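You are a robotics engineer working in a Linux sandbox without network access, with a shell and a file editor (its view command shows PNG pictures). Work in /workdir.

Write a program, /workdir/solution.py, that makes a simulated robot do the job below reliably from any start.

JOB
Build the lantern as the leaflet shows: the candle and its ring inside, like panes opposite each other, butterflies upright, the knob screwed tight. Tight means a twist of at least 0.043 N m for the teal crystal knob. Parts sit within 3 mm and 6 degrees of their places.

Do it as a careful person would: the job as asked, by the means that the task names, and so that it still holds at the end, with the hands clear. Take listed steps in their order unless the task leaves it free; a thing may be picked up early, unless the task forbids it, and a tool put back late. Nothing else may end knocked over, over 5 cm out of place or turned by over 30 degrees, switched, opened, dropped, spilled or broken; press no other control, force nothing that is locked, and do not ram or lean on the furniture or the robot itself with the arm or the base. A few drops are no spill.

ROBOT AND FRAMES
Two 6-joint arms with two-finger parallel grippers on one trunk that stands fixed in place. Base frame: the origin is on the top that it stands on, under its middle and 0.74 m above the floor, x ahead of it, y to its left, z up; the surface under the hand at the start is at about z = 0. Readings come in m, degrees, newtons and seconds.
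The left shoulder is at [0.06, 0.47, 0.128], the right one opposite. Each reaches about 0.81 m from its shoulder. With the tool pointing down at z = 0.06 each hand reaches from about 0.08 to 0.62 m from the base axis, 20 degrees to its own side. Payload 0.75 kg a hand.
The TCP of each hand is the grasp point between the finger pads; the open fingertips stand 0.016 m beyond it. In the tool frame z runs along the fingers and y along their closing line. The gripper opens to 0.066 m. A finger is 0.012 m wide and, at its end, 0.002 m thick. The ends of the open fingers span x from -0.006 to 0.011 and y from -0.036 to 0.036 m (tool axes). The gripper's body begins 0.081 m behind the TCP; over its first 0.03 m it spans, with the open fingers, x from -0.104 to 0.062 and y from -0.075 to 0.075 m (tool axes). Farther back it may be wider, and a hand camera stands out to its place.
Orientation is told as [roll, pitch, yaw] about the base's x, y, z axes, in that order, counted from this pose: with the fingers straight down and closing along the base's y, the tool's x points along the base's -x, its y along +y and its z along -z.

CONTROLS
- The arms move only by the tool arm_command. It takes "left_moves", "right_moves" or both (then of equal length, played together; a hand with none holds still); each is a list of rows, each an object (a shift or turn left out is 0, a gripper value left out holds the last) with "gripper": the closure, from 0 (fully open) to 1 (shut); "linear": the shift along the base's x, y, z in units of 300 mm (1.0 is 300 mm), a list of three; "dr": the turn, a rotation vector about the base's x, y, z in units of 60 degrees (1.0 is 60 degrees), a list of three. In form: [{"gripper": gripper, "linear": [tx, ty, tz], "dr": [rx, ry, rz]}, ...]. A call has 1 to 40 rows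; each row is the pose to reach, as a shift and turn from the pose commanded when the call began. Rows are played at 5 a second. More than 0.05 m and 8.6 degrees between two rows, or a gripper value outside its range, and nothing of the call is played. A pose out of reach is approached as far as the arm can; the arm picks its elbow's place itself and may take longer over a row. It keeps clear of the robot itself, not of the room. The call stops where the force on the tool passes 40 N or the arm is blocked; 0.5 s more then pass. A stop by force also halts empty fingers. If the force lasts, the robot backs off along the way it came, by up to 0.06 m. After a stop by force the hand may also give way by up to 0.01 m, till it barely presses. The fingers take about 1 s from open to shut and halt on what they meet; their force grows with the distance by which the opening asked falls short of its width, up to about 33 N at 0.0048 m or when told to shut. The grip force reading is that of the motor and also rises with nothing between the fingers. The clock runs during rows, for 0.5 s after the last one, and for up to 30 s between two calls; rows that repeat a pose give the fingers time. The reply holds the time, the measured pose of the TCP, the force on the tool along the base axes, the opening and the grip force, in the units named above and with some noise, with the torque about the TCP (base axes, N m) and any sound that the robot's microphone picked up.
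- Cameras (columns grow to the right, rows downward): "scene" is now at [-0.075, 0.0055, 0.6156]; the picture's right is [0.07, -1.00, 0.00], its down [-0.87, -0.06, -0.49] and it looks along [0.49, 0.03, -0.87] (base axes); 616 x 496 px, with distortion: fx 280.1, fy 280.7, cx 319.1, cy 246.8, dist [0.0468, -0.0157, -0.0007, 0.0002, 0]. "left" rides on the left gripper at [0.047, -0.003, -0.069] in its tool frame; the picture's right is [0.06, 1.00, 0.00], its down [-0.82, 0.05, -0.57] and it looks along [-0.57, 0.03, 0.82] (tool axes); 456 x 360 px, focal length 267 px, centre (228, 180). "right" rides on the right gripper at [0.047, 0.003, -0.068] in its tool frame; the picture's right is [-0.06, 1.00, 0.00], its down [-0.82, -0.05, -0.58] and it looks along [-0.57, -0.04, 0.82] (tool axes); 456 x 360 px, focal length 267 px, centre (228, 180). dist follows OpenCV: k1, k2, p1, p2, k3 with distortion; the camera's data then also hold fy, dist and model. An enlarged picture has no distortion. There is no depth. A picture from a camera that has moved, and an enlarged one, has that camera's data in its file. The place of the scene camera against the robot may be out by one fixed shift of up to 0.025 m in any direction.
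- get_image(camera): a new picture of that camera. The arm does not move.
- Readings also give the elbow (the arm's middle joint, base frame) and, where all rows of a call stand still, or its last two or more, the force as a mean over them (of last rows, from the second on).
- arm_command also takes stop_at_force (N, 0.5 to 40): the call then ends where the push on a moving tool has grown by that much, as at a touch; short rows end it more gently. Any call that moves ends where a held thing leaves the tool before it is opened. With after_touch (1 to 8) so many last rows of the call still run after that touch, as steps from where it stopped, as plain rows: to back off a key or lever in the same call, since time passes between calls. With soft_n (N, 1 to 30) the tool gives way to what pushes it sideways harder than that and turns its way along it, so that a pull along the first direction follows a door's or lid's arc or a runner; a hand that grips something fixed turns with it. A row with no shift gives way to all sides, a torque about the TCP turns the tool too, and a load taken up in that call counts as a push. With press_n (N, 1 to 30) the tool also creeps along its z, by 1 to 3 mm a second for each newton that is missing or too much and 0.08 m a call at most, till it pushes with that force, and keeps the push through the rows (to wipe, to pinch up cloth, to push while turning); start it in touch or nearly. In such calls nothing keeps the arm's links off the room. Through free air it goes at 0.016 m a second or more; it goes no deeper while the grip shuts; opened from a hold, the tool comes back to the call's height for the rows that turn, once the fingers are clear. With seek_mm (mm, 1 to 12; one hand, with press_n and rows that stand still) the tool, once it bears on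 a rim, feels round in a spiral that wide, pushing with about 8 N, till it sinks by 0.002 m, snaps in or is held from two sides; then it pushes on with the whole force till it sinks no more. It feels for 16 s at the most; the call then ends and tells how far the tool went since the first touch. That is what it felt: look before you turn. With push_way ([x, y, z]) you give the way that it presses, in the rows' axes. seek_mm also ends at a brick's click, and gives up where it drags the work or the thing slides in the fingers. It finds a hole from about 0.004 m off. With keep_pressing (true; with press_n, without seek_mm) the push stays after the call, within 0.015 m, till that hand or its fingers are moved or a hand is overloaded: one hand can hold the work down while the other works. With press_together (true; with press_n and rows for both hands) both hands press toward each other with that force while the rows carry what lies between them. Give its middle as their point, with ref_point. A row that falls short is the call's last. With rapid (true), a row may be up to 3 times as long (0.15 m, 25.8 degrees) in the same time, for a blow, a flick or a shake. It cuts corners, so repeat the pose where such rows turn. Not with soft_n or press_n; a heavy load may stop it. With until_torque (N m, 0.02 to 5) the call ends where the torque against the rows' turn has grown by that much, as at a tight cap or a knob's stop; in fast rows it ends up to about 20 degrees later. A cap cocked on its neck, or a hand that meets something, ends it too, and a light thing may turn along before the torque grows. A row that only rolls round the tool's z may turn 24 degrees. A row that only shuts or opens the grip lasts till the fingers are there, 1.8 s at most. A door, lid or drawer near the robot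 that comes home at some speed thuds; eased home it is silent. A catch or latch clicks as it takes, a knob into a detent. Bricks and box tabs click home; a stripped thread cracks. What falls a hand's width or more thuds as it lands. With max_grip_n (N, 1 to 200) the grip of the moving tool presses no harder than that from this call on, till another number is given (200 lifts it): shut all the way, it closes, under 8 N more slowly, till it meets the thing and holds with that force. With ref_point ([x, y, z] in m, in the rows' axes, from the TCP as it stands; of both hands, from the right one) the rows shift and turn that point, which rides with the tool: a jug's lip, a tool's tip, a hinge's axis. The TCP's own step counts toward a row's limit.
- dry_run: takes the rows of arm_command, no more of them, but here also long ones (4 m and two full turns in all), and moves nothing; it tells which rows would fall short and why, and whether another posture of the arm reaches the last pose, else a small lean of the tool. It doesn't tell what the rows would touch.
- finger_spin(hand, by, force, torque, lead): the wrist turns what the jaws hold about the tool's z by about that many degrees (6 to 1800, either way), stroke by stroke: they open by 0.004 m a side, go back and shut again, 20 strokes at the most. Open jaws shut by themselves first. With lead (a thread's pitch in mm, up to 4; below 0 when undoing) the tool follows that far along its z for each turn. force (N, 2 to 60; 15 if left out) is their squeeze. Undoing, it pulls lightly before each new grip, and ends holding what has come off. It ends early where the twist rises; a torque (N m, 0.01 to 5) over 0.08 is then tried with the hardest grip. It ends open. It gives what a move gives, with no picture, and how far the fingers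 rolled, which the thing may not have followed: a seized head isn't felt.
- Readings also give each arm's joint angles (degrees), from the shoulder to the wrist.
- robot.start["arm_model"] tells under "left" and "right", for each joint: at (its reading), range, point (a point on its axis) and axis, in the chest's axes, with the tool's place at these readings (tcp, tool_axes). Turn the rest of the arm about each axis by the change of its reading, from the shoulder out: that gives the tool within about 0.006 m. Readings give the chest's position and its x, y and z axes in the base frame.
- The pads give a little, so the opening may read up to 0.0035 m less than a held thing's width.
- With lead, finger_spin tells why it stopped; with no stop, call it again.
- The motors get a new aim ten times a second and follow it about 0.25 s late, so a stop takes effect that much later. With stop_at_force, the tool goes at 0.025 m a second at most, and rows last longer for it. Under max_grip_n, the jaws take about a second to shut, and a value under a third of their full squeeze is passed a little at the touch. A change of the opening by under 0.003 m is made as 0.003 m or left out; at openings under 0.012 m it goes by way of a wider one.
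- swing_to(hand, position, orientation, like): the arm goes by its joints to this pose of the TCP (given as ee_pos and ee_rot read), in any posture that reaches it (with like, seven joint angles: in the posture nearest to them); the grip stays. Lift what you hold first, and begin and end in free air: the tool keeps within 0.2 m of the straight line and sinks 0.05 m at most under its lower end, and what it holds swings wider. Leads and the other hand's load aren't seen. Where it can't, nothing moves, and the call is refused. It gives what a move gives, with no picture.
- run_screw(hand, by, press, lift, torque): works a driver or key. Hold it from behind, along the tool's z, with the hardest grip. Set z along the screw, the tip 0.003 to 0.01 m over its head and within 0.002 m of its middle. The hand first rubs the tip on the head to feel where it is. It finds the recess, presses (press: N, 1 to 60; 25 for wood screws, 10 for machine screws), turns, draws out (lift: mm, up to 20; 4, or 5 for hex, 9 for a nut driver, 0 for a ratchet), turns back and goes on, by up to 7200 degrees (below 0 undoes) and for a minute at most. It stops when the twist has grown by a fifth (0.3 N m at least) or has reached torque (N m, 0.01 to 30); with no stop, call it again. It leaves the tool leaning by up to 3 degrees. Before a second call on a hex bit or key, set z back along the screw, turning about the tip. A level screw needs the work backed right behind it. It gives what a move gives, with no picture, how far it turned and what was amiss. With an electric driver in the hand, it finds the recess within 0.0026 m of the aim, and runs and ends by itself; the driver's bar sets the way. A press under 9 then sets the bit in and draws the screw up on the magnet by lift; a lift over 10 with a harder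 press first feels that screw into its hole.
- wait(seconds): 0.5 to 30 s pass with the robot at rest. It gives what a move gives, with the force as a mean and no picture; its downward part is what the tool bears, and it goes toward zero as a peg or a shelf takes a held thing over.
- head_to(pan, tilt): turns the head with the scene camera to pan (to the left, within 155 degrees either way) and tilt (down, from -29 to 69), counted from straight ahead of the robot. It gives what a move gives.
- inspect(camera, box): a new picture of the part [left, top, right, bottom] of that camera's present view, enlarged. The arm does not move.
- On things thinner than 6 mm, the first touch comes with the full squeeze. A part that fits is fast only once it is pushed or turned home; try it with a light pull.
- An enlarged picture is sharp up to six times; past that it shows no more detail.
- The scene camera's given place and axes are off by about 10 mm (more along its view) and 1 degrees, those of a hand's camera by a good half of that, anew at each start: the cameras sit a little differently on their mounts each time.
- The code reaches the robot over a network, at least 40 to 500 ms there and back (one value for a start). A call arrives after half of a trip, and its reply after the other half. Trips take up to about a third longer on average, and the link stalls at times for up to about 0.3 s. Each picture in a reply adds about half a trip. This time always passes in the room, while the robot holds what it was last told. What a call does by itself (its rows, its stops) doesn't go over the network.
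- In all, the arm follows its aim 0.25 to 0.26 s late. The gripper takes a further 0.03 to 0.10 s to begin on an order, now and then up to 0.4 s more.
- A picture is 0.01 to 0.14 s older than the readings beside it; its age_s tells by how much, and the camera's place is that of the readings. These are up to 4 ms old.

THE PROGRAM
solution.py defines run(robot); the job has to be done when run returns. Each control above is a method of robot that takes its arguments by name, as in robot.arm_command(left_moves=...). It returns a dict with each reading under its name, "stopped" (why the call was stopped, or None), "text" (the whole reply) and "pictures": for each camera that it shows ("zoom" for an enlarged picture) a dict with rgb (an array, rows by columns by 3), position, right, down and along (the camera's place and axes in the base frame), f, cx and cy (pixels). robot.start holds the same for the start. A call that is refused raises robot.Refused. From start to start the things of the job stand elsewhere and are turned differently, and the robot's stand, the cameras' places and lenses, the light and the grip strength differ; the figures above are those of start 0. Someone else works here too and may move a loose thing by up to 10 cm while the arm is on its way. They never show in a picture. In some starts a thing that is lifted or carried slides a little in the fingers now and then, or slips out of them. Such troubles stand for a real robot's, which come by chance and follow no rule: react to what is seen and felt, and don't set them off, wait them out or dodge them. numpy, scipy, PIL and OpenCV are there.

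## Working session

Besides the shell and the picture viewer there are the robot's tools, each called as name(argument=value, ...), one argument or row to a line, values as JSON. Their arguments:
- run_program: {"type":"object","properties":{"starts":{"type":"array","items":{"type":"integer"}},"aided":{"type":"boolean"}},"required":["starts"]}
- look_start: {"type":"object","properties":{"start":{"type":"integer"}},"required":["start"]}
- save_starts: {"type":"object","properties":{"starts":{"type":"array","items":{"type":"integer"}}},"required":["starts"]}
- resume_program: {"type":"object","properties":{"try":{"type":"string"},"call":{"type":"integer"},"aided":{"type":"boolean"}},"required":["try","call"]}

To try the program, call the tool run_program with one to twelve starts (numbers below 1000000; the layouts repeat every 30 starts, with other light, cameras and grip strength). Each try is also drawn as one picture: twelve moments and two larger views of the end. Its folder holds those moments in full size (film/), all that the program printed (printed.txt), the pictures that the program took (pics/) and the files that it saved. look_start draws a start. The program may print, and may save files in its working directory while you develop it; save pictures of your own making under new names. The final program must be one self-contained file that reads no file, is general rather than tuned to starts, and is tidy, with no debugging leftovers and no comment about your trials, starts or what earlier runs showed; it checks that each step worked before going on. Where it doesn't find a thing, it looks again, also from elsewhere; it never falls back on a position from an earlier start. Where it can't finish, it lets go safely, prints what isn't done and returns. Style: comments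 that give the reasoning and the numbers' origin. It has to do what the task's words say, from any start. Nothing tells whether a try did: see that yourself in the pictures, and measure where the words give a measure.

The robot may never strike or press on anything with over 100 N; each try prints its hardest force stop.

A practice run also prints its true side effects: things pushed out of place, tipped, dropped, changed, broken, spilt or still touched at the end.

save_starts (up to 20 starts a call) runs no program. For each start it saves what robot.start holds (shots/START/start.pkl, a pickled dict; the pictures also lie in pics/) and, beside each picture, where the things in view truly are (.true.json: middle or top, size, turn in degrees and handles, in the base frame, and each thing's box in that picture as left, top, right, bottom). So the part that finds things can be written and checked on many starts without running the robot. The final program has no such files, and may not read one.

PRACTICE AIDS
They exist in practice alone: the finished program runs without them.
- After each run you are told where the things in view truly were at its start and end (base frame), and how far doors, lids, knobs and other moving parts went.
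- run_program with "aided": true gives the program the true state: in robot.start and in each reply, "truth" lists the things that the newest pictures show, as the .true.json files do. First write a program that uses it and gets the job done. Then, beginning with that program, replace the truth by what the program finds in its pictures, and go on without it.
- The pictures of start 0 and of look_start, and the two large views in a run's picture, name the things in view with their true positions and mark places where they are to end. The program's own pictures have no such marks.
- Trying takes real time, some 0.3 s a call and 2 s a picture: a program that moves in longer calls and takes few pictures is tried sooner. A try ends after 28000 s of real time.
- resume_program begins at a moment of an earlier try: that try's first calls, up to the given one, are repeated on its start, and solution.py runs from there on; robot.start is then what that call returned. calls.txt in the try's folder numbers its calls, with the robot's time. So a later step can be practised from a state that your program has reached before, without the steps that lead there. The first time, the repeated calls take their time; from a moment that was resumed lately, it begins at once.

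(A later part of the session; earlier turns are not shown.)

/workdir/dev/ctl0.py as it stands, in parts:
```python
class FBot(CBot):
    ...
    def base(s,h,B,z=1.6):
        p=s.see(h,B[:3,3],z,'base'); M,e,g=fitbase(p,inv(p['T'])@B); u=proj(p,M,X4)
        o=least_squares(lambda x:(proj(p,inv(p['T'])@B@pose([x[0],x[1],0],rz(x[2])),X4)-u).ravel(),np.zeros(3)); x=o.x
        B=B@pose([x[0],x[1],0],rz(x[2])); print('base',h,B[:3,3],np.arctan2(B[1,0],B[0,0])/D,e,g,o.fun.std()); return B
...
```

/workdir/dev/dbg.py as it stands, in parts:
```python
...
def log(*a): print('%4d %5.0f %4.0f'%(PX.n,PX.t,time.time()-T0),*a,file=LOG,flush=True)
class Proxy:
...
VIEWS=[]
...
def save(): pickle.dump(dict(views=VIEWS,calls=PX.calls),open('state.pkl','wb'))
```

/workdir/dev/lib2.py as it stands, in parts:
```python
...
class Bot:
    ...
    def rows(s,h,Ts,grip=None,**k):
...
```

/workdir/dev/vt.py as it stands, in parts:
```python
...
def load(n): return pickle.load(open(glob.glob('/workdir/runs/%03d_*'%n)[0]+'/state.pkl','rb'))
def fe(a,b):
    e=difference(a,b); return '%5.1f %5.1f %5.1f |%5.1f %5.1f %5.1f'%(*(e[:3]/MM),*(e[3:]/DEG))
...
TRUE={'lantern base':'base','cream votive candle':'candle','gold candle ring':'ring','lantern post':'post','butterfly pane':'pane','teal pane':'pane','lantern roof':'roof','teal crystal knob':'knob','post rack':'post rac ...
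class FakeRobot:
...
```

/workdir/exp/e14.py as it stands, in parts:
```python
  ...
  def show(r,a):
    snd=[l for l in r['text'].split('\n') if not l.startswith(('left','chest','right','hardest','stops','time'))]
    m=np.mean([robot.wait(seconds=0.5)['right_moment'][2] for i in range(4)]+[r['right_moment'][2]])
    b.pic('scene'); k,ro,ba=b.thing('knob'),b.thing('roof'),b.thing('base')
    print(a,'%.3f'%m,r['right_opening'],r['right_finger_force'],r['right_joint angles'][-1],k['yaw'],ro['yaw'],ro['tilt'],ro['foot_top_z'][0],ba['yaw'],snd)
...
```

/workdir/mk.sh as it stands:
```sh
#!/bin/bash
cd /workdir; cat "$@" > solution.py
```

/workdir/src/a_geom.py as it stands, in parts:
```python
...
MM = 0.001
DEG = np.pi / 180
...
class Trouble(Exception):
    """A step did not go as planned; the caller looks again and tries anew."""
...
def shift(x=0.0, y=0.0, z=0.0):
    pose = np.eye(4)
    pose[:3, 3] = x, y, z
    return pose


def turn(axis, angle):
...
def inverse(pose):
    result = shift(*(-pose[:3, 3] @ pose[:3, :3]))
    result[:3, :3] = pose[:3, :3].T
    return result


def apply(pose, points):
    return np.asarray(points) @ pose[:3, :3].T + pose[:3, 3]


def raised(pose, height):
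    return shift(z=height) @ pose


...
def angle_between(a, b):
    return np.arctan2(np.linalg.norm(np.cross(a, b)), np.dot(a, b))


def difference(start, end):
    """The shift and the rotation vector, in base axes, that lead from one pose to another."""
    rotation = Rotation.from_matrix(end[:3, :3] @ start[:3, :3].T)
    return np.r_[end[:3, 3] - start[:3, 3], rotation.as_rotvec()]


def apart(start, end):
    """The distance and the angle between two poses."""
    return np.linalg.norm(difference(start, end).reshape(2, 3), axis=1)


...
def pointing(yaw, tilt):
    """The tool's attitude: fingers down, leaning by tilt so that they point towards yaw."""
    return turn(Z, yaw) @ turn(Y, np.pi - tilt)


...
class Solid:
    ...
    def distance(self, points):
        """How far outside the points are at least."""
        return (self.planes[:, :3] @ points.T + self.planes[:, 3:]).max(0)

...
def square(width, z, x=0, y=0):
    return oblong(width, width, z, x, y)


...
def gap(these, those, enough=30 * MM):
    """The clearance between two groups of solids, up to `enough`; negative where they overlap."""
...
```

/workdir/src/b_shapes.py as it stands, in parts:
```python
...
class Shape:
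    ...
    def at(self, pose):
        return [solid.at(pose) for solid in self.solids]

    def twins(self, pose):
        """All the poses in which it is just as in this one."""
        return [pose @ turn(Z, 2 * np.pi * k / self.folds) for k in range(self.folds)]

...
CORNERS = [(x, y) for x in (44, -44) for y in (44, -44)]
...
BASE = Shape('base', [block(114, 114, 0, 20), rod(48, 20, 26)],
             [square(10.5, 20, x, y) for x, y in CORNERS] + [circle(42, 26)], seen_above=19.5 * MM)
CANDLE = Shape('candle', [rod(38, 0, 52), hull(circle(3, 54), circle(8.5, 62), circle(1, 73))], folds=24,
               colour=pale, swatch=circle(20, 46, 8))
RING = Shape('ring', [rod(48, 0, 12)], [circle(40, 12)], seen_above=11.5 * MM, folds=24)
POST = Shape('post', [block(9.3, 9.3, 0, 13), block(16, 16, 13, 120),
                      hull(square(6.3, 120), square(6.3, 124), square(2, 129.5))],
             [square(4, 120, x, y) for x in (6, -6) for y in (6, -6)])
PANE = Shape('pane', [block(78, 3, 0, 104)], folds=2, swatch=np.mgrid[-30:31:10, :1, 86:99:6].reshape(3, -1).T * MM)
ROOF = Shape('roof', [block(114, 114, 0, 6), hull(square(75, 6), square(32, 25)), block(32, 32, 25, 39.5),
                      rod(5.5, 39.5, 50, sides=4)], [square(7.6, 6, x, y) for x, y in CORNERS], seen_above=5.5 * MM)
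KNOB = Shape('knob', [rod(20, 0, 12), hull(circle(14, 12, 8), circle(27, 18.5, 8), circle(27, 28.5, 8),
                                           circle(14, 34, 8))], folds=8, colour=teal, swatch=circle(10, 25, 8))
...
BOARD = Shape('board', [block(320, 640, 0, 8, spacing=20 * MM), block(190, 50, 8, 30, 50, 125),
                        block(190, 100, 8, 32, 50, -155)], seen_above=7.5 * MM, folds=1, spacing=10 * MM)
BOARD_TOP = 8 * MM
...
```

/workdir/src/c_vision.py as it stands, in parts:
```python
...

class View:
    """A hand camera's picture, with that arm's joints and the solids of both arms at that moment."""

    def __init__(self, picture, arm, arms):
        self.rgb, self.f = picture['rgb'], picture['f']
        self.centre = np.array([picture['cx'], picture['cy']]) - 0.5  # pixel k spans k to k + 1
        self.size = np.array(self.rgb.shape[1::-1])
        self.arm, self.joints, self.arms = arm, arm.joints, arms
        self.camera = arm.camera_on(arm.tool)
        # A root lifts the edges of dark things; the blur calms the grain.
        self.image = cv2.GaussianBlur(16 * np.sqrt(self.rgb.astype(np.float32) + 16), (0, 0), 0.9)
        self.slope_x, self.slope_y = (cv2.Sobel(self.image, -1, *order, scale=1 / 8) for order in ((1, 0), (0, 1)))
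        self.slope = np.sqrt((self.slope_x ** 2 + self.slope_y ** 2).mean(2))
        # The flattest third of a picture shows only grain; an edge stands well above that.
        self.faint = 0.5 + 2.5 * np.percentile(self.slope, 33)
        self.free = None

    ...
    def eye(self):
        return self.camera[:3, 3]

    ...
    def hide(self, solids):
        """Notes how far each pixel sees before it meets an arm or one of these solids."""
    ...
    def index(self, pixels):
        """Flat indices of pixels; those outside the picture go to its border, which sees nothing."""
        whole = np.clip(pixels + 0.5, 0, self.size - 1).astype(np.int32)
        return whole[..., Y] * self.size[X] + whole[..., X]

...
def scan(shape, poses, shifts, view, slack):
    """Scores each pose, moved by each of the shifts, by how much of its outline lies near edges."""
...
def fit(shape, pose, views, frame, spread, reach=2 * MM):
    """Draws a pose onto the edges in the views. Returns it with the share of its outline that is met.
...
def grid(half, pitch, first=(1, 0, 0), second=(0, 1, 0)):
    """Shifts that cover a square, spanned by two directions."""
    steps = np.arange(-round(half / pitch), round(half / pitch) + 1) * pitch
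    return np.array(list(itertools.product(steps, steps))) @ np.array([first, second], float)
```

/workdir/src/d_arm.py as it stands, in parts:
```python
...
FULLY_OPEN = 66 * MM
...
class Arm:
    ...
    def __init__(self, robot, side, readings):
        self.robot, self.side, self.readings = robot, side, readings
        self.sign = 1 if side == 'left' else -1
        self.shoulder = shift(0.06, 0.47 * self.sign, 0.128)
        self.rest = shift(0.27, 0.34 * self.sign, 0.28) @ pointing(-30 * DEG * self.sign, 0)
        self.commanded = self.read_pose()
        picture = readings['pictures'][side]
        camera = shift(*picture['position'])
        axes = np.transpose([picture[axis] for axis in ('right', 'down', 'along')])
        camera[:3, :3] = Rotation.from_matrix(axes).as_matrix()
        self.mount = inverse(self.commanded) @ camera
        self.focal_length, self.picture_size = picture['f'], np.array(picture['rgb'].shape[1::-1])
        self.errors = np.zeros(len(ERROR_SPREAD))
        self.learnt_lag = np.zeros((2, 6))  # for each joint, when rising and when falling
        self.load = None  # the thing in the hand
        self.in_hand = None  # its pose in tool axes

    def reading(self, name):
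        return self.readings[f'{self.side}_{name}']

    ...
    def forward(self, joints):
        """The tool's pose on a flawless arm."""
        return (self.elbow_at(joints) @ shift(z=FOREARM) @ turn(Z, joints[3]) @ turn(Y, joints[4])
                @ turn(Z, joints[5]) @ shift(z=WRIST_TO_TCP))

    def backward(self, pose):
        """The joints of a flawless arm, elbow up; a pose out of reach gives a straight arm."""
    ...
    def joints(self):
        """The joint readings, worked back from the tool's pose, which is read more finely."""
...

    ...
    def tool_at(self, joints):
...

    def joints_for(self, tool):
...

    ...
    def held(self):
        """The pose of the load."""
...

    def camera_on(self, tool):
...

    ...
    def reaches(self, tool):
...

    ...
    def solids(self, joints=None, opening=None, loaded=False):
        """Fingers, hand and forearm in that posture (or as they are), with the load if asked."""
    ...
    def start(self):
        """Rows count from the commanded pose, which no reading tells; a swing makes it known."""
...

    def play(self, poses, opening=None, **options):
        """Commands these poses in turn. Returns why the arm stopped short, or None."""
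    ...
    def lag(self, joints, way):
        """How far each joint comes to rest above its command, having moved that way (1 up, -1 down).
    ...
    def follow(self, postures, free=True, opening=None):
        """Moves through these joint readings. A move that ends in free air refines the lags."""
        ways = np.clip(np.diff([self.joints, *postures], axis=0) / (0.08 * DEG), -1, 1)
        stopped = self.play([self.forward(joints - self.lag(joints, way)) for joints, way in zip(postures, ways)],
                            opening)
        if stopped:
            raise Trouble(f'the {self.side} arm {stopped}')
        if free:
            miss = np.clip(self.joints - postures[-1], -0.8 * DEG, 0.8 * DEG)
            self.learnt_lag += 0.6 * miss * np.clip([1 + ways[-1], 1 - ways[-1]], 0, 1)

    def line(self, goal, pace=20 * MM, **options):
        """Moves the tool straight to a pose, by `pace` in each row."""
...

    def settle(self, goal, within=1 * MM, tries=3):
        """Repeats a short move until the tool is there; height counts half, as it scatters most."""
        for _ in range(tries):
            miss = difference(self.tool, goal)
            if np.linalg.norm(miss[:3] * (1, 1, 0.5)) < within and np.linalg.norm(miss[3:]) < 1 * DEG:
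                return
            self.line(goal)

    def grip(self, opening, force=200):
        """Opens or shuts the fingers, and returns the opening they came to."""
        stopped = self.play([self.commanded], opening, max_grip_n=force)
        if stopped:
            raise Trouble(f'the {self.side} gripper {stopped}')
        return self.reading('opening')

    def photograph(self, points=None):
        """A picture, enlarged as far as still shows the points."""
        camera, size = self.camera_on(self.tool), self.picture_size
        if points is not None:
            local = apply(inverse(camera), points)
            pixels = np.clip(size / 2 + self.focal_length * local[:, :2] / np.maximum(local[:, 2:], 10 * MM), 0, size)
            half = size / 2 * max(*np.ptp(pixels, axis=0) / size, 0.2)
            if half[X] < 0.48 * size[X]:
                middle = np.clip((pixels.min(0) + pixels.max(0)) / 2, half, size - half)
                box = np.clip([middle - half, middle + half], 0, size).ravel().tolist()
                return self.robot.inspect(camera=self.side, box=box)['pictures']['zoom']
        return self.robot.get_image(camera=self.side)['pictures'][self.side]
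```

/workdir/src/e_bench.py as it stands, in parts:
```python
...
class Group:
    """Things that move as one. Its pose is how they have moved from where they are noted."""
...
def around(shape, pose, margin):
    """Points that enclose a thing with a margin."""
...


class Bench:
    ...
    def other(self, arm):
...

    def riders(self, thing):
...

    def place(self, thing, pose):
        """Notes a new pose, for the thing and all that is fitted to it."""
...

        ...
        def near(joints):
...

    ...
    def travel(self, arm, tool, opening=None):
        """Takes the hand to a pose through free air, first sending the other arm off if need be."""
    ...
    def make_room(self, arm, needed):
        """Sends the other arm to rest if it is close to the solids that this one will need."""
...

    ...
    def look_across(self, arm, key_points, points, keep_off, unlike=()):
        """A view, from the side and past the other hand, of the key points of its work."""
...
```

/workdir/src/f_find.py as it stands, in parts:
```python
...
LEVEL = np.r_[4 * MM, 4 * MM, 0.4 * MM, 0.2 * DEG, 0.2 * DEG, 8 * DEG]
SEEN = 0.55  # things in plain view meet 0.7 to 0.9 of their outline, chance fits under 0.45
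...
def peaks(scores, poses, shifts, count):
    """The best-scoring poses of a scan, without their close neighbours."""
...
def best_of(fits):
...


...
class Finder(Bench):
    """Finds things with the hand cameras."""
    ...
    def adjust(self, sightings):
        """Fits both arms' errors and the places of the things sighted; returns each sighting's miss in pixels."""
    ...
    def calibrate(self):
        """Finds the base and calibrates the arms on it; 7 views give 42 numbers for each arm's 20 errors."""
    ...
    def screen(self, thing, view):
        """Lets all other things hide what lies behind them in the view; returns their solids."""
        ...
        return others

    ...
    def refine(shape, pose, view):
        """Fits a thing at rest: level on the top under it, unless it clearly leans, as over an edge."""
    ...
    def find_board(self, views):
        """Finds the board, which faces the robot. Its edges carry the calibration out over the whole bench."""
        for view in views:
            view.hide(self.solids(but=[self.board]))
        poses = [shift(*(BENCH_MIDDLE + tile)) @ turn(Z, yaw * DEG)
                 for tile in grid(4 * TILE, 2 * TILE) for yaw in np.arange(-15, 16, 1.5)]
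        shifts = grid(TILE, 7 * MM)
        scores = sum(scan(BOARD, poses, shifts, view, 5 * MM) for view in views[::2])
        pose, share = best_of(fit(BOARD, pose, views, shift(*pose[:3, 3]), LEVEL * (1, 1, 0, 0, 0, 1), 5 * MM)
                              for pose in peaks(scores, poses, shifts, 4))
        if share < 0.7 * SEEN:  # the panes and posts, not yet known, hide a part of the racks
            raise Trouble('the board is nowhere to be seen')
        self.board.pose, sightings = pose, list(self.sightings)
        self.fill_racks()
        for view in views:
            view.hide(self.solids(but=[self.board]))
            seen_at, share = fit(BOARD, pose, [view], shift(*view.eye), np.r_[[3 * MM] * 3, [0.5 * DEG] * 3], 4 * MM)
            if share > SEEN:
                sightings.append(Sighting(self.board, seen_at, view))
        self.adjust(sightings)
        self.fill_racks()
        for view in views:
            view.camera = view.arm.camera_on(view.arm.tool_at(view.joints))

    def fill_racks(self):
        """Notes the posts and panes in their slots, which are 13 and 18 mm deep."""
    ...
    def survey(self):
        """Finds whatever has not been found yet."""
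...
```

```bash
cd /workdir
python - <<'E'
p='src/c_vision.py'; s=open(p).read()
s=s.replace('''        self.arm, self.joints, self.arms = arm, arm.joints, arms
        self.camera = arm.camera_on(arm.tool)
''','''        self.arm, self.arms = arm, arms
        self.joints = arm.backward(read_camera(picture) @ inverse(arm.mount))
        self.camera = arm.camera_on(arm.tool_at(self.joints))
''')
s=s.replace('''class View:''','''def read_camera(picture):
    camera = shift(*picture['position'])
    axes = np.transpose([picture[axis] for axis in ('right', 'down', 'along')])
    camera[:3, :3] = Rotation.from_matrix(axes).as_matrix()
    return camera


class View:''')
open(p,'w').write(s)
p='src/d_arm.py'; s=open(p).read()
a=s.index("        camera = shift(*picture['position'])"); b=s.index("        self.focal_length")
s=s[:a]+"        self.mount = inverse(self.commanded) @ read_camera(picture)\n"+s[b:]
s=s.replace('''        stopped = self.play([self.forward(joints - self.lag(joints, way)) for joints, way in zip(postures, ways)],
                            opening)
''','''        poses = [self.forward(joints - self.lag(joints, way)) for joints, way in zip(postures, ways)]
        stopped = self.play(poses + poses[-1:] * 3, opening)  # the arm creeps on for another 0.6 s
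''')
a=s.index("    def settle("); b=s.index("    def grip(")
s=s[:a]+'''    def settle(self, goal, within=1 * MM, tries=4):
        """Repeats a short move until the tool is there."""
        for _ in range(tries):
            if (apart(self.tool, goal) < (within, 1 * DEG)).all():
                return
            self.line(goal, 10 * MM)

'''+s[b:]
open(p,'w').write(s)
p='src/f_find.py'; s=open(p).read()
s=s.replace("if share < 0.7 * SEEN:  # the panes and posts, not yet known, hide a part of the racks","if share < 0.3:  # so low, as the outer views are still millimetres off and the panes hide their rack")
s=s.replace('''        self.adjust(sightings)
        self.fill_racks()''','''        if len(sightings) < len(self.sightings) + len(views) / 2:
            raise Trouble('the sightings of the board do not agree')
        self.adjust(sightings)
        self.fill_racks()''')
s=s.replace('''        if share < 0.3:  # so low, as the outer views are still millimetres off and the panes hide their rack
            raise Trouble('the board is nowhere to be seen')
''','').replace('''        pose, share = best_of(fit(BOARD, pose, views, shift(*pose[:3, 3]), LEVEL * (1, 1, 0, 0, 0, 1), 5 * MM)
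                              for pose''','''        pose, _ = best_of(fit(BOARD, pose, views, shift(*pose[:3, 3]), LEVEL * (1, 1, 0, 0, 0, 1), 5 * MM)
                          for pose''')
open(p,'w').write(s)
E
cat > src/g_plan.py <<'E'


# ------------------------------------------------------------------------------------- planning

# How each part is handled, in mm. The fingers take it at `height` above its foot, where it is `width`
# across, with that point `depth` beyond the TCP. It first meets the lantern at `entry` above its seat.
Handling = collections.namedtuple('Handling', 'height width depth entry')
HANDLING = {shape: Handling(*np.multiply(sizes, MM)) for shape, sizes in {
    BASE: (23, 48, 14, 0), CANDLE: (36, 38, 6, 6), RING: (6, 48, 12, 46), POST: (99, 16, 6, 13),
    PANE: (88, 3, 6, 107), ROOF: (33, 32, 10, 9.5), KNOB: (23.5, 27, 9, 4)}.items()}
STAND_OFF = 35 * MM  # drawn back by this much, the fingertips are clear of any of the parts
LIFT = 35 * MM  # twice the depth of the deepest rack
HOVER = 30 * MM  # above the entry; clears the pegs on the posts, and the flame, which is 21 mm high

# grasp is the tool's pose in the part's axes; source and target are the twins of its poses to be used.
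Plan = collections.namedtuple('Plan', 'cost arm thing grasp source target')


def grasp_on(shape, tilt):
    handling = HANDLING[shape]
    return shift(z=handling.height) @ pointing(0, tilt) @ shift(z=-handling.depth)


def opening_for(shape, play):
    return min(HANDLING[shape].width + 2 * play, FULLY_OPEN)


def strain(joints):
    """Grows as the arm stretches, leans back, straightens its wrist or winds it up."""
    _, shoulder, _, roll, pitch, spin = joints / DEG
    excess = (shoulder - 20) / 30, (-15 - shoulder) / 30, (40 - pitch) / 25, abs(roll) / 150, (abs(spin) - 90) / 120
    return np.sum(np.maximum(excess, 0) ** 2)


class Planner(Finder):
    """Chooses the arm and the grasp with which a part gets from one pose to another."""

    def easiest_twin(self, arm, thing, pose, grasp, play, rise):
        """The cost of working on a part at a pose with that grasp, and the twin for which it is least."""
        shape, options = thing.shape, []
        for twin in shape.twins(pose):
            tool = twin @ grasp
            postures = [arm.joints_for(each) for each in (tool, tool @ shift(z=-STAND_OFF), raised(tool, rise))]
            # The fingers must close level, or one of them would strike the top that the part is on.
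            if abs(tool[Z, Y]) < np.sin(9 * DEG) and all(map(arm.allows, postures)):
                options.append((max(map(strain, postures)) + 0.5 * (1 + tool[Z, Z]), postures, twin))
        best, opening = (np.inf, None), opening_for(shape, play)
        obstacles = self.obstacles(but=[thing]) if options else []
        for cost, postures, twin in sorted(options, key=lambda option: option[0]):
            if cost < best[0] and gap(arm.solids(postures[0], opening), obstacles, 1 * MM) > -0.5 * MM:
                # Room to spare is judged 6 mm higher, so that the top underneath does not count.
                postures[0] = arm.joints_for(raised(twin @ grasp, 6 * MM))
                room = min(gap(arm.solids(joints, opening), obstacles, 8 * MM) for joints in postures)
                cost += 2 * (1 - room / (8 * MM)) ** 2
                if room > 1 * MM and cost < best[0]:
                    best = cost, twin
        return best

    def plan(self, things, target, source=None):
        """The easiest way to bring one of these like things to a pose, or None."""
        plans = []
        for arm, tilt in itertools.product(self.arms, (0, 12, 24, 35, 45, 55, 66, -12, -24, -35, -45, -55, -66)):
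            shape = things[0].shape
            grasp = grasp_on(shape, tilt * DEG)
            put, there = self.easiest_twin(arm, things[0], target, grasp, 7 * MM, HANDLING[shape].entry + HOVER)
            for thing in things:
                if put < min((plan.cost for plan in plans), default=np.inf):
                    pose = thing.pose if source is None else source
                    pick, here = self.easiest_twin(arm, thing, pose, grasp, 11 * MM, LIFT)
                    plans += [Plan(pick + put, arm, thing, grasp, here, there)] * (here is not None)
        return min(plans, key=lambda plan: plan.cost, default=None)

    def free_places(self, thing, near, yaw, room):
        """Upright poses on the bare board with room around them, the nearest to a point first."""
        shape, top = thing.shape, BOARD.at(self.board.pose)[0]
        others = BOARD.at(self.board.pose)[1:] + self.solids(but=[self.board, thing, *self.riders(thing)])
        for offset in sorted(grid(0.2, 10 * MM), key=np.linalg.norm):
            pose = shift(near[X] + offset[X], near[Y] + offset[Y], BOARD_TOP) @ turn(Z, yaw)
            foot = shape.solids[0].at(pose)
            if (top.distance(foot.points * (1, 1, 0) + (0, 0, BOARD_TOP / 2)).max() < 0
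                    and gap([foot], others, room) >= room):
                yield pose
E
cat > src/h_job.py <<'E'


# ------------------------------------------------------------------------------------- building

# Both arms reach this place well. The right one is a little nearer, as it must stand upright over the knob.
WORKPLACE = np.array([0.28, -0.04, 0])
# Spreads for fit(), in tool axes: between the pads a part can slide and pivot, but do little else.
IN_FINGERS = np.r_[3 * MM, 1.5 * MM, 3 * MM, 1 * DEG, 5 * DEG, 2 * DEG]
# What is left of a camera's error after the calibration.
CAMERA_DOUBT = np.r_[[1.5 * MM] * 3, [0.25 * DEG] * 3]


class Builder(Planner):
    """Puts the lantern together."""

    def holds(self, arm):
        """The pads give by up to 3.5 mm; shut on nothing, the fingers read under half a millimetre."""
        return arm.reading('opening') > max(HANDLING[arm.load.shape].width - 5 * MM, 0.8 * MM)

    # ---- picking up

    def eye_up(self, arm, thing, pose):
        """The pose of a thing just ahead of the hand, by the hand's own camera."""
        shape = thing.shape
        view = self.view(arm, around(shape, pose, 15 * MM))
        self.screen(thing, view)
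        middle = shift(*shape.middle(pose))
        # What stands in a rack has hardly any play, and must not be taken for its neighbour.
        poses = [middle @ turn(Z, yaw * DEG) @ inverse(middle) @ pose for yaw in (0, -8, 8)]
        shifts = grid(10 * MM, 1.5 * MM)
        guesses = [pose] + ([] if thing.on else peaks(scan(shape, poses, shifts, view, 1 * MM), poses, shifts, 2))
        pose, share = best_of(self.refine(shape, guess, view) for guess in guesses)
        if share < 0.8 * SEEN:
            thing.lost = not thing.on
            raise Trouble(f'the {thing.name} is not where it was')
        return pose

    def close_on(self, arm, thing, pose, grasp, force=200):
        """From the stand-off, looks at a thing, reaches in and grips it. Returns the thing's pose."""
        for _ in range(3):
            arm.settle(pose @ grasp @ shift(z=-STAND_OFF), 2 * MM)
            pose = self.eye_up(arm, thing, pose)
            if apart(arm.tool, pose @ grasp @ shift(z=-STAND_OFF))[0] < 4 * MM:
                break
        arm.line(pose @ grasp @ shift(z=-5 * MM), 10 * MM)
        arm.settle(pose @ grasp)
        if apart(arm.tool, pose @ grasp)[0] > 4 * MM:
            raise Trouble(f'the fingers met something on their way to the {thing.name}')
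        if not -5 * MM < arm.grip(0, force) - HANDLING[thing.shape].width < 4 * MM or arm.reading('opening') < 0.8 * MM:
            arm.grip(opening_for(thing.shape, 11 * MM))
            raise Trouble(f'the fingers missed the {thing.name}')
        return pose

    def pick(self, plan):
        arm, thing = plan.arm, plan.thing
        tool, opening = plan.source @ plan.grasp, opening_for(thing.shape, 11 * MM)
        self.make_room(arm, arm.solids(arm.joints_for(tool)))
        self.travel(arm, tool @ shift(z=-STAND_OFF - 10 * MM), opening)
        pose = self.close_on(arm, thing, plan.source, plan.grasp)
        self.place(thing, pose @ inverse(plan.source) @ thing.pose)
        arm.load, arm.in_hand, thing.on = thing, inverse(arm.tool) @ pose, None
        arm.line(raised(arm.tool, LIFT), 8 * MM)

    # ---- putting in

    def register(self, view):
        """Corrects a view's camera so that the lantern is where it is noted; only the relation matters."""
        lantern = Group([self.base] + [part for part in self.riders(self.base) if part.shape is not PANE])
        moved, share = fit(lantern, np.eye(4), [view], shift(*self.base.middle), CAMERA_DOUBT, 2.5 * MM)
        view.camera = inverse(moved) @ view.camera
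        return moved, share

    def watch(self, arm, seat, unlike=None):
        """The other hand's view of the load and its seat; from a new side if views are given to differ from."""
        shape, watcher = arm.load.shape, self.other(arm)
        mouth = raised(seat, HANDLING[shape].entry)
        points = np.vstack([around(shape, arm.held, 10 * MM), apply(mouth, square(70, -25)), apply(mouth, square(70, 0))])
        if unlike is None:
            view = self.view(watcher, points)
        else:
            foot = shape.solids[0].points
            foot = foot[foot[:, Z] < 1 * MM][::3]
            key_points = np.vstack([apply(raised(mouth, height), foot) for height in (2 * MM, HOVER, HOVER + 20 * MM)])
            way_down = [solid for height in (0, 50 * MM, 100 * MM) if height < HANDLING[shape].entry + HOVER
                        for solid in arm.solids(arm.joints_for(raised(seat, height) @ inverse(arm.in_hand)))]
            view = self.look_across(watcher, key_points, points, way_down + arm.solids(loaded=True), unlike)
        view.hide(self.solids() + shape.at(arm.held))
        moved, share = self.register(view)
        if share < 0.7 * SEEN:
            raise Trouble('the lantern is not where it was')
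        view.hide(self.solids())
        return view

    def gauge(self, arm, views):
        """Measures how the load lies in the fingers, where it may have slid or pivoted."""
        shape, tool = arm.load.shape, arm.tool
        pads = tool @ shift(z=HANDLING[shape].depth)
        poses = [pads @ turn(Y, pivot * DEG) @ inverse(pads) @ arm.held for pivot in np.arange(-21, 22, 1.5)]
        shifts = grid(12 * MM, 1.5 * MM, tool[:3, X], tool[:3, Z])
        scores = sum(scan(shape, poses, shifts, view, 1 * MM) for view in views)
        unmoved = fit(shape, arm.held, views, pads, IN_FINGERS)
        slid = best_of(fit(shape, pose, views, pads, IN_FINGERS) for pose in peaks(scores, poses, shifts, 3))
        pose, share = slid if slid[1] > unmoved[1] + 0.04 else unmoved
        if share < 0.7 * SEEN:
            raise Trouble(f'the {arm.load.name} cannot be made out in the hand')
        return pose, share

    def line_up(self, arm, seat, height):
        """Brings the load's foot to just above a height over its seat, coming from above as it will go on."""
        for attempt in range(8):
            for above in (10 * MM, 4 * MM):
                arm.line(raised(seat, height + above) @ inverse(arm.in_hand), 10 * MM)
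            if np.linalg.norm(difference(arm.held, seat)[:2]) < (0.5 + 0.1 * attempt) * MM:
                return

    def lower(self, arm, seat, height, step):
        """Lowers the load in steps to a height over its seat, or until it stays behind as it meets something.

        The arm is a spring of about 0.6 N a millimetre, so 4 mm of lag are a light push.
        """
        aim = arm.held[Z, 3] - seat[Z, 3]
        while aim > height and arm.held[Z, 3] - seat[Z, 3] < aim + 4 * MM:
            aim = max(aim - step, height)
            arm.line(raised(seat, aim) @ inverse(arm.in_hand), 5 * MM, free=False)
        return arm.held[Z, 3] - seat[Z, 3] < max(height, 0) + 3 * MM

    def sunk(self, arm, seat, height):
        """Whether the other hand's camera sees the load at most that high over its seat, and in line with it."""
        pose, _ = self.gauge(arm, [self.watch(arm, seat)])
        offset = difference(seat, pose)
        return offset[Z] < height and np.linalg.norm(offset[:2]) < 2.5 * MM and np.linalg.norm(offset[3:5]) < 4 * DEG

    def insert(self, arm, seat):
        shape = arm.load.shape
        entry = HANDLING[shape].entry
        self.travel(arm, raised(seat, entry + HOVER) @ inverse(arm.in_hand))
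        for attempt in range(6):
            views = []
            for _ in range(2):
                views.append(self.watch(arm, seat, views))
            arm.in_hand = inverse(arm.tool) @ self.gauge(arm, views)[0]
            # Should the same aim fail twice, the fault is in the aim; so then it is varied.
            aim = shift(*self.chance.normal(0, 0.8 * MM * (attempt > 1), 2)) @ seat
            self.line_up(arm, aim, entry + HOVER - 10 * MM)
            self.line_up(arm, aim, entry)
            entered = self.lower(arm, aim, max(entry - 12 * MM, 0), 3 * MM)
            if entered and entry > 20 * MM:
                entered = self.sunk(arm, seat, entry - 6 * MM) and self.lower(arm, aim, 6 * MM, 12 * MM)
            if entered and self.lower(arm, aim, -6 * MM, 3 * MM) and self.sunk(arm, seat, 1.5 * MM):
                return
            arm.line(raised(arm.tool, entry + HOVER - difference(seat, arm.held)[Z]), 8 * MM)
        raise Trouble(f'the {arm.load.name} does not go in')

    def release(self, arm, pose, on=None):
        thing, tool = arm.load, arm.tool
        self.place(thing, pose)
        arm.load, thing.on = None, on
        arm.grip(opening_for(thing.shape, 7 * MM))
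        arm.line(tool @ shift(z=-STAND_OFF), 10 * MM)

    def set_down(self, arm, pose):
        self.travel(arm, raised(pose, HOVER) @ inverse(arm.in_hand))
        self.line_up(arm, pose, 0)
        self.lower(arm, pose, -8 * MM, 3 * MM)
        self.release(arm, pose)

    # ---- the steps

    def move_base(self):
        """Brings the base to where both arms work well, with its sides at 45 degrees to the right arm."""
        for target in itertools.islice(self.free_places(self.base, WORKPLACE, 15 * DEG, 22 * MM), 0, 40, 8):
            plan = self.plan([self.base], target)
            if plan:
                self.pick(plan)
                self.set_down(plan.arm, plan.target)
                self.place(self.base, self.eye_up(plan.arm, self.base, self.base.pose))
                return

    def fit_part(self, parts, seat):
        plan = self.plan([part for part in parts if part.on is not self.base], self.base.pose @ seat)
        if not plan:
            raise Trouble(f'no arm can bring the {parts[0].name} to its place')
        self.pick(plan)
        self.insert(plan.arm, plan.target)
        self.release(plan.arm, plan.target, self.base)

    def screw(self):
        knob, grasp = self.knob, grasp_on(KNOB, 0)
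        arm = min(self.arms, key=lambda arm: apart(arm.shoulder, knob.pose)[0])
        self.travel(self.other(arm), self.other(arm).rest)
        pose = min((twin for twin in KNOB.twins(knob.pose) if arm.reaches(twin @ grasp)),
                   key=lambda twin: arm.joints_for(twin @ grasp)[5])
        self.travel(arm, pose @ grasp @ shift(z=-STAND_OFF), opening_for(KNOB, 11 * MM))
        pose = self.close_on(arm, knob, pose, grasp, 10)
        for stroke in range(12):
            for _ in range(2):
                stopped = arm.twist(135 * DEG)
                if stopped:
                    break
            arm.grip(opening_for(KNOB, 9 * MM))
            if stopped:
                break
            pose = raised(pose, -0.75 * MM)
            arm.follow(list(np.linspace(arm.joints, arm.joints_for(pose @ grasp), 20)[1:]))
            arm.settle(pose @ grasp)
            arm.grip(0, 10)
        arm.line(raised(arm.tool, STAND_OFF))

    def build(self):
        for arm in self.arms:
            arm.start()
        self.calibrate()
        for _ in range(3):
            with contextlib.suppress(Trouble):
                self.survey()
                break
        self.move_base()
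        self.fit_part([self.candle], shift(z=20 * MM))
        self.fit_part([self.ring], shift(z=26 * MM))
        seats = [shift(x * MM, y * MM, 7 * MM) for x, y in CORNERS]
        for seat in sorted(seats, key=lambda seat: -apart(self.arms[0].shoulder, self.base.pose @ seat)[0]):
            self.fit_part(self.posts, seat)
        for side in range(4):
            name = ('butterfly pane', 'teal pane')[side % 2]
            self.fit_part([pane for pane in self.panes if pane.name == name], turn(Z, side * np.pi / 2) @ shift(0, 44 * MM, 20 * MM))
        self.fit_part([self.roof], shift(z=126.5 * MM))
        self.fit_part([self.knob], shift(z=172.5 * MM))
        self.screw()
        for arm in self.arms:
            self.travel(arm, arm.rest)
E
python - <<'E'
p='/workdir/src/d_arm.py'; s=open(p).read()
s=s.replace('''    def photograph(''','''    def twist(self, angle):
        """Rolls the hand clockwise, following a thread of 1 mm pitch. Tells whether it met a firm stop."""
        steps = np.linspace(0, angle, int(angle / (8 * DEG)) + 2)[1:]
        stopped = self.play([self.commanded @ turn(Z, step) @ shift(z=step / (2 * np.pi) * MM) for step in steps],
                            until_torque=0.08)
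        if stopped and 'torque' not in stopped:
            raise Trouble(f'the {self.side} arm {stopped}')
        return bool(stopped)

    def photograph(''')
open(p,'w').write(s)
E
cat > dev/hooks.py <<'E'
def wrap(cls,name,show):
    f=getattr(cls,name)
    def g(*a,**k):
        t=time.time(); pre=dict(held=[x.held if x.load else None for x in B.arms])
        try: r=f(*a,**k)
        except Trouble as e: log(name,'TROUBLE',e); raise
        PRE.update(pre); log(name,show(r,*a,**k),'%.1fs'%(time.time()-t)); return r
    setattr(cls,name,g)
PRE={}
def mm(p): return '(%.1f %.1f %.1f)'%tuple(np.array(p)*1e3)
def tru(name,p):
    c=[t for t in PX.truth or [] if t['name'].split()[-1]==name.split()[-1]]
    if not c: return ''
    t=min(c,key=lambda t:np.linalg.norm(t['centre']-p)); return 'TRUE%s t%d'%(mm(t['centre']-p),t['tilt'])
def tilt(T): return angle_between(T[:3,2],(0,0,1))/DEG
wrap(Finder,'confirm',lambda r,s,t,*a:'%s %s v%d'%(t.name,r and mm(t.middle)+' t%.1f '%tilt(t.pose)+tru(t.name,t.middle),len(VIEWS)-1))
wrap(Finder,'adjust',lambda r,s,*a:'n%d med %.2f max %s'%(len(r),np.median(r),np.sort(r)[-3:]))
wrap(Finder,'sort_panes',lambda r,s,*a:(mm(s.board.pose[:3,3]),[p.name[0] for p in s.panes]))
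wrap(Planner,'plan',lambda r,s,*a:r and '== %s %s cost %.2f tilt %.0f from %s to %s q %s'%(r.thing.name,r.arm.side,r.cost,np.arcsin(r.grasp[0,2])/DEG,mm(r.source[:3,3]),mm(r.target[:3,3]),(r.arm.joints_for(r.target@r.grasp)/DEG).astype(int)))
_ref=Finder.refine
def _refine(*a): r=_ref(*a); PRE['share']=max(PRE.get('share',0),r[1]); return r
Finder.refine=staticmethod(_refine)
_eye=Builder.eye_up
def _eye_up(*a): PRE['share']=0; return _eye(*a)
Builder.eye_up=_eye_up
wrap(Builder,'eye_up',lambda r,s,a,t,p:'v%d %.2f '%(len(VIEWS)-1,PRE['share'])+fe(p@shift(z=HANDLING[t.shape].height),r@shift(z=HANDLING[t.shape].height))+' '+tru(t.name,t.shape.middle(r)))
wrap(Builder,'close_on',lambda r,s,a,t,p,g,*x:fe(r@g,a.tool)+' open %.1f'%(a.reading('opening')*1e3))
wrap(Builder,'register',lambda r,s,v,*a:'v%d %.2f '%(v.id,r[1])+fe(s.base.pose,r[0]@s.base.pose)+' az %.0f el %.0f d %.0f'%(np.arctan2(*(v.eye-s.base.middle)[1::-1])/DEG,np.arcsin(-v.camera[2,2])/DEG-14,np.linalg.norm(v.eye-s.base.middle)*1e3))
wrap(Builder,'gauge',lambda r,s,a,v,*x:'%.2f '%r[1]+fe(a.held,r[0])+' '+tru(a.load.name,a.load.shape.middle(r[0])))
wrap(Builder,'line_up',lambda r,s,a,seat,h:'%.0f '%(h*1e3)+fe(seat,a.held))
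wrap(Builder,'lower',lambda r,s,a,seat,h,*x:'%s %.0f '%(r,h*1e3)+fe(seat,a.held))
wrap(Builder,'sunk',lambda r,*a:r)
wrap(Builder,'insert',lambda r,*a:'')
wrap(Arm,'twist',lambda r,a,*x:(r,a.reading('moment')[2],a.reading('opening'),int(a.joints[5]/DEG)))
def run(robot):
  global PX,B
  PX=Proxy(robot); B=Builder(PX)
  try: B.build(); log('done')
  except Exception: log('FAILED',traceback.format_exc()[-600:])
  finally: save()
E
./mk.sh src/[a-h]_*.py dev/dbg.py dev/hooks.py; python -c "import solution" && rm log.txt
cat > dev/t_plan.py <<'E'
exec(open('/workdir/dev/vt.py').read())
import json
def world(i):
    T={}
    for f in glob.glob(f'/workdir/shots/{i}/pics/*.true.json'):
        for t in json.load(open(f))['things']:
            if t['name'] in TRUE: T[TRUE[t['name']]]=t
    b=Builder(FakeRobot(i)); b.surveyed=True
    c=np.array(T['post rack']['centre'])-(.05,.125,0) if 'post rack' in T else np.array(T['pane rack']['centre'])-(.05,-.155,0) if 'pane rack' in T else T['board']['centre']
    b.board.pose=shift(c[0],c[1]); b.fill_racks()
    for k,p in enumerate(b.panes): p.name=('butterfly pane','teal pane')[k//2]
    for t in (b.base,b.candle,b.ring,b.roof,b.knob):
        if t.name not in T: return None
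        d=T[t.name]; t.pose=shift(*d['centre'])@turn(Z,d['yaw']*DEG)@turn(Y,-d['tilt']*DEG*(d['tilt']>10))@shift(z=-t.shape.height/2)
    return b
if __name__=='__main__':
  for i in map(int,sys.argv[1:]):
    b=world(i); t0=time.time()
    if b is None: print(i,'incomplete'); continue
    o=[]
    def do(parts,T,on):
        p=b.plan([x for x in parts if x.on is not b.base],T)
        if p is None: o.append(parts[0].name[:3]+':NONE'); x=[x for x in parts if x.on is not b.base][0]; x.pose=T; x.on=on; return
        o.append('%s:%s%d/%.1f'%(p.thing.name[:3],p.arm.side[0],round(np.arcsin(p.grasp[0,2])/DEG),p.cost)); p.thing.pose=p.target; p.thing.on=on
    T=next(b.free_places(b.base,WORKPLACE,15*DEG,22*MM)); do([b.base],T,None); P=b.base.pose
    do([b.candle],P@shift(z=.02),b.base); do([b.ring],P@shift(z=.026),b.base)
    for s in sorted([P@shift(x*MM,y*MM,7*MM) for x,y in CORNERS],key=lambda s:-apart(b.arms[0].shoulder,s)[0]): do(b.posts,s,b.base)
    for k in (0,2,1,3): do([p for p in b.panes if p.name[0]=='bt'[k%2]],P@turn(Z,k*np.pi/2)@shift(0,.044,.02),b.base)
    do([b.roof],P@shift(z=.1265),b.base); do([b.knob],P@shift(z=.1725),b.base)
    print(i,(T[:2,3]*1e3).astype(int),*o,'%.0fs'%(time.time()-t0),flush=True)
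E
(python dev/t_plan.py $(seq 0 14) > /tmp/p1 & python dev/t_plan.py $(seq 15 29) > /tmp/p2; wait; cat /tmp/p1 /tmp/p2)
```

```text
0 [280 -40] bas:r24/0.5 can:l24/0.2 rin:r12/0.1 pos:l35/0.4 pos:l35/0.3 pos:l12/0.1 pos:l24/0.2 but:r12/0.2 but:r0/0.0 tea:r0/0.0 tea:r12/0.2 roo:l24/0.2 kno:r55/0.6 1s
1 [280 -40] bas:r12/0.1 can:l24/0.2 rin:r12/0.1 pos:l35/0.4 pos:r24/0.2 pos:l12/0.1 pos:l12/0.0 but:r0/0.0 but:r12/0.2 tea:r0/0.0 tea:r12/0.2 roo:l24/0.2 kno:NONE 1s
2 [280 -40] bas:r12/0.1 can:l24/0.2 rin:r12/0.1 pos:l35/0.4 pos:r24/0.2 pos:l12/0.1 pos:l12/0.0 but:r0/0.0 but:r12/0.2 tea:r0/0.0 tea:r12/0.2 roo:l24/0.2 kno:NONE 1s
3 [280 -40] bas:r12/0.1 can:l24/0.2 rin:r-12/0.2 pos:l35/0.4 pos:r24/0.2 pos:l12/0.1 pos:l12/0.0 but:r0/0.0 but:r12/0.2 tea:r0/0.0 tea:r12/0.2 roo:l24/0.1 kno:NONE 2s
4 [280 -40] bas:r0/0.2 can:l-24/0.5 rin:r-12/0.2 pos:l35/0.4 pos:r24/0.2 pos:l12/0.1 pos:l12/0.0 but:r12/0.2 but:r0/0.0 tea:r0/0.0 tea:r12/0.2 roo:l24/0.2 kno:r66/0.6 2s
5 [280 -40] bas:r12/0.2 can:l24/0.2 rin:r12/0.1 pos:l35/0.4 pos:l24/0.3 pos:l12/0.1 pos:l12/0.1 but:r0/0.0 but:r12/0.2 tea:r0/0.0 tea:r12/0.2 roo:l24/0.1 kno:NONE 1s
6 [280 -40] bas:r12/0.1 can:l24/0.2 rin:r12/0.1 pos:l35/0.4 pos:r24/0.2 pos:l12/0.1 pos:l12/0.0 but:r0/0.0 but:r12/0.2 tea:r0/0.0 tea:r12/0.2 roo:l24/0.2 kno:r-66/1.0 1s
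7 [280 -40] bas:r24/0.2 can:l24/0.2 rin:r12/0.1 pos:l35/0.4 pos:l24/0.3 pos:l12/0.1 pos:l12/0.1 but:r12/0.2 but:r0/0.0 tea:r0/0.0 tea:r12/0.2 roo:l24/0.1 kno:r45/0.7 1s
8 [280 -40] bas:r12/0.1 can:l-24/0.4 rin:r12/0.1 pos:l35/0.4 pos:l24/0.3 pos:l12/0.1 pos:l12/0.1 but:r0/0.0 but:r12/0.2 tea:r0/0.0 tea:r12/0.2 roo:l24/0.2 kno:r66/0.6 2s
9 [280 -40] bas:r12/0.1 can:l24/0.2 rin:r12/0.1 pos:l35/0.4 pos:r24/0.2 pos:l12/0.1 pos:l12/0.0 but:r0/0.0 but:r12/0.2 tea:r0/0.0 tea:r12/0.2 roo:l24/0.1 kno:r55/0.6 1s
10 [280 -40] bas:r12/0.1 can:l66/1.0 rin:r12/0.1 pos:l35/0.4 pos:l35/0.3 pos:l12/0.1 pos:l24/0.2 but:r0/0.0 but:r12/0.2 tea:r0/0.0 tea:r12/0.2 roo:l24/0.2 kno:r45/0.4 1s
11 [280 -40] bas:r12/0.1 can:l24/0.2 rin:r-12/0.2 pos:l35/0.4 pos:r24/0.2 pos:l12/0.1 pos:l12/0.0 but:r0/0.0 but:r12/0.2 tea:r0/0.0 tea:r12/0.2 roo:l24/0.1 kno:r45/0.5 1s
12 [280 -30] bas:r12/0.1 can:NONE rin:r12/0.1 pos:l35/0.3 pos:l24/0.2 pos:l12/0.0 pos:l12/0.0 but:r0/0.0 but:r24/1.5 tea:r0/0.0 tea:r24/1.5 roo:l24/0.2 kno:r66/0.6 2s
13 [290 -80] bas:r12/0.3 can:r-12/0.1 rin:r0/0.0 pos:l35/0.7 pos:l35/0.6 pos:l35/0.4 pos:l35/0.7 but:r12/0.1 but:r0/0.0 tea:r0/0.0 tea:r12/0.1 roo:l35/0.3 kno:r45/0.6 2s
14 [280 -40] bas:r12/0.1 can:l24/0.2 rin:r12/0.1 pos:l35/0.4 pos:r24/0.2 pos:l12/0.1 pos:l12/0.0 but:r0/0.0 but:r12/0.2 tea:r0/0.0 tea:r12/0.2 roo:l24/0.1 kno:r66/0.6 1s
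15 [280 -40] bas:r12/0.1 can:l24/0.2 rin:r12/0.1 pos:l35/0.4 pos:r24/0.2 pos:l12/0.1 pos:l12/0.0 but:r0/0.0 but:r12/0.2 tea:r0/0.0 tea:r12/0.2 roo:l24/0.2 kno:NONE 1s
16 [330 -30] bas:r24/0.2 can:l24/0.2 rin:r12/0.2 pos:l35/0.5 pos:l35/0.3 pos:l24/0.1 pos:l24/0.2 but:r24/1.6 but:r12/0.1 tea:r12/0.1 tea:r24/1.7 roo:l24/0.2 kno:r-66/0.7 1s
17 [280 -40] bas:r12/0.1 can:l24/0.2 rin:r12/0.1 pos:l35/0.4 pos:r24/0.2 pos:l12/0.1 pos:l12/0.0 but:r0/0.0 but:r12/0.2 tea:r0/0.0 tea:r12/0.2 roo:l24/0.1 kno:r66/0.6 1s
18 [280 -40] bas:r12/0.1 can:l-24/0.4 rin:r12/0.1 pos:l35/0.4 pos:r24/0.2 pos:l12/0.1 pos:l12/0.0 but:r0/0.0 but:r12/0.2 tea:r0/0.0 tea:r12/0.2 roo:l24/0.1 kno:NONE 2s
19 [280 -40] bas:r12/0.1 can:l24/0.2 rin:r-24/0.4 pos:l35/0.4 pos:r24/0.2 pos:l12/0.1 pos:l12/0.0 but:r0/0.0 but:r12/0.2 tea:r0/0.0 tea:r12/0.2 roo:l24/0.1 kno:r-45/1.2 2s
20 [280 -40] bas:r24/0.2 can:l24/0.2 rin:r12/0.1 pos:l35/0.4 pos:r24/0.2 pos:l12/0.1 pos:l12/0.0 but:r12/0.2 but:r0/0.0 tea:r0/0.0 tea:r12/0.2 roo:l24/0.1 kno:r45/0.4 1s
21 [280 -40] bas:r12/0.1 can:l24/0.2 rin:r12/0.1 pos:l35/0.4 pos:r24/0.2 pos:l12/0.1 pos:l12/0.0 but:r0/0.0 but:r12/0.2 tea:r0/0.0 tea:r12/0.2 roo:l24/0.1 kno:NONE 1s
22 [340 -40] bas:r12/0.2 can:l24/0.3 rin:r12/0.3 pos:l35/0.6 pos:l35/0.4 pos:l24/0.2 pos:l24/0.2 but:r24/1.6 but:r12/0.1 tea:r12/0.1 tea:r24/1.7 roo:l24/0.2 kno:r-66/1.3 1s
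23 [280 -40] bas:r12/0.1 can:l24/0.2 rin:r12/0.1 pos:l35/0.4 pos:r24/0.2 pos:l12/0.1 pos:l12/0.0 but:r0/0.0 but:r12/0.2 tea:r0/0.0 tea:r12/0.2 roo:l24/0.2 kno:NONE 1s
24 [280 -40] bas:r12/0.1 can:l24/0.2 rin:r12/0.1 pos:l35/0.4 pos:r24/0.2 pos:l12/0.1 pos:l12/0.0 but:r0/0.0 but:r12/0.2 tea:r0/0.0 tea:r12/0.2 roo:l24/0.2 kno:r55/0.6 1s
25 [280 -40] bas:r12/0.1 can:l24/0.2 rin:r12/0.1 pos:l35/0.4 pos:r24/0.2 pos:l12/0.1 pos:l12/0.0 but:r0/0.0 but:r12/0.2 tea:r0/0.0 tea:r12/0.2 roo:l24/0.1 kno:r45/0.5 1s
26 [280 -40] bas:r12/0.1 can:l24/0.2 rin:r12/0.1 pos:l35/0.4 pos:r24/0.2 pos:l12/0.1 pos:l12/0.0 but:r0/0.0 but:r12/0.2 tea:r0/0.0 tea:r12/0.2 roo:l24/0.2 kno:NONE 2s
27 [280 -40] bas:r12/0.1 can:l24/0.2 rin:r12/0.1 pos:l35/0.4 pos:r24/0.2 pos:l12/0.1 pos:l12/0.0 but:r0/0.0 but:r12/0.2 tea:r0/0.0 tea:r12/0.2 roo:l24/0.2 kno:NONE 1s
28 [280 -50] bas:r12/0.1 can:l24/0.2 rin:r0/0.1 pos:l35/0.4 pos:l35/0.3 pos:l24/0.1 pos:l24/0.2 but:r0/0.0 but:r12/0.1 tea:r0/0.0 tea:r12/0.1 roo:l24/0.2 kno:r55/0.5 1s
29 [280 -40] bas:r12/0.1 can:l24/0.2 rin:r12/0.1 pos:l35/0.4 pos:l35/0.3 pos:l12/0.1 pos:l24/0.2 but:r0/0.0 but:r12/0.2 tea:r0/0.0 tea:r12/0.2 roo:l24/0.2 kno:NONE 1s
```

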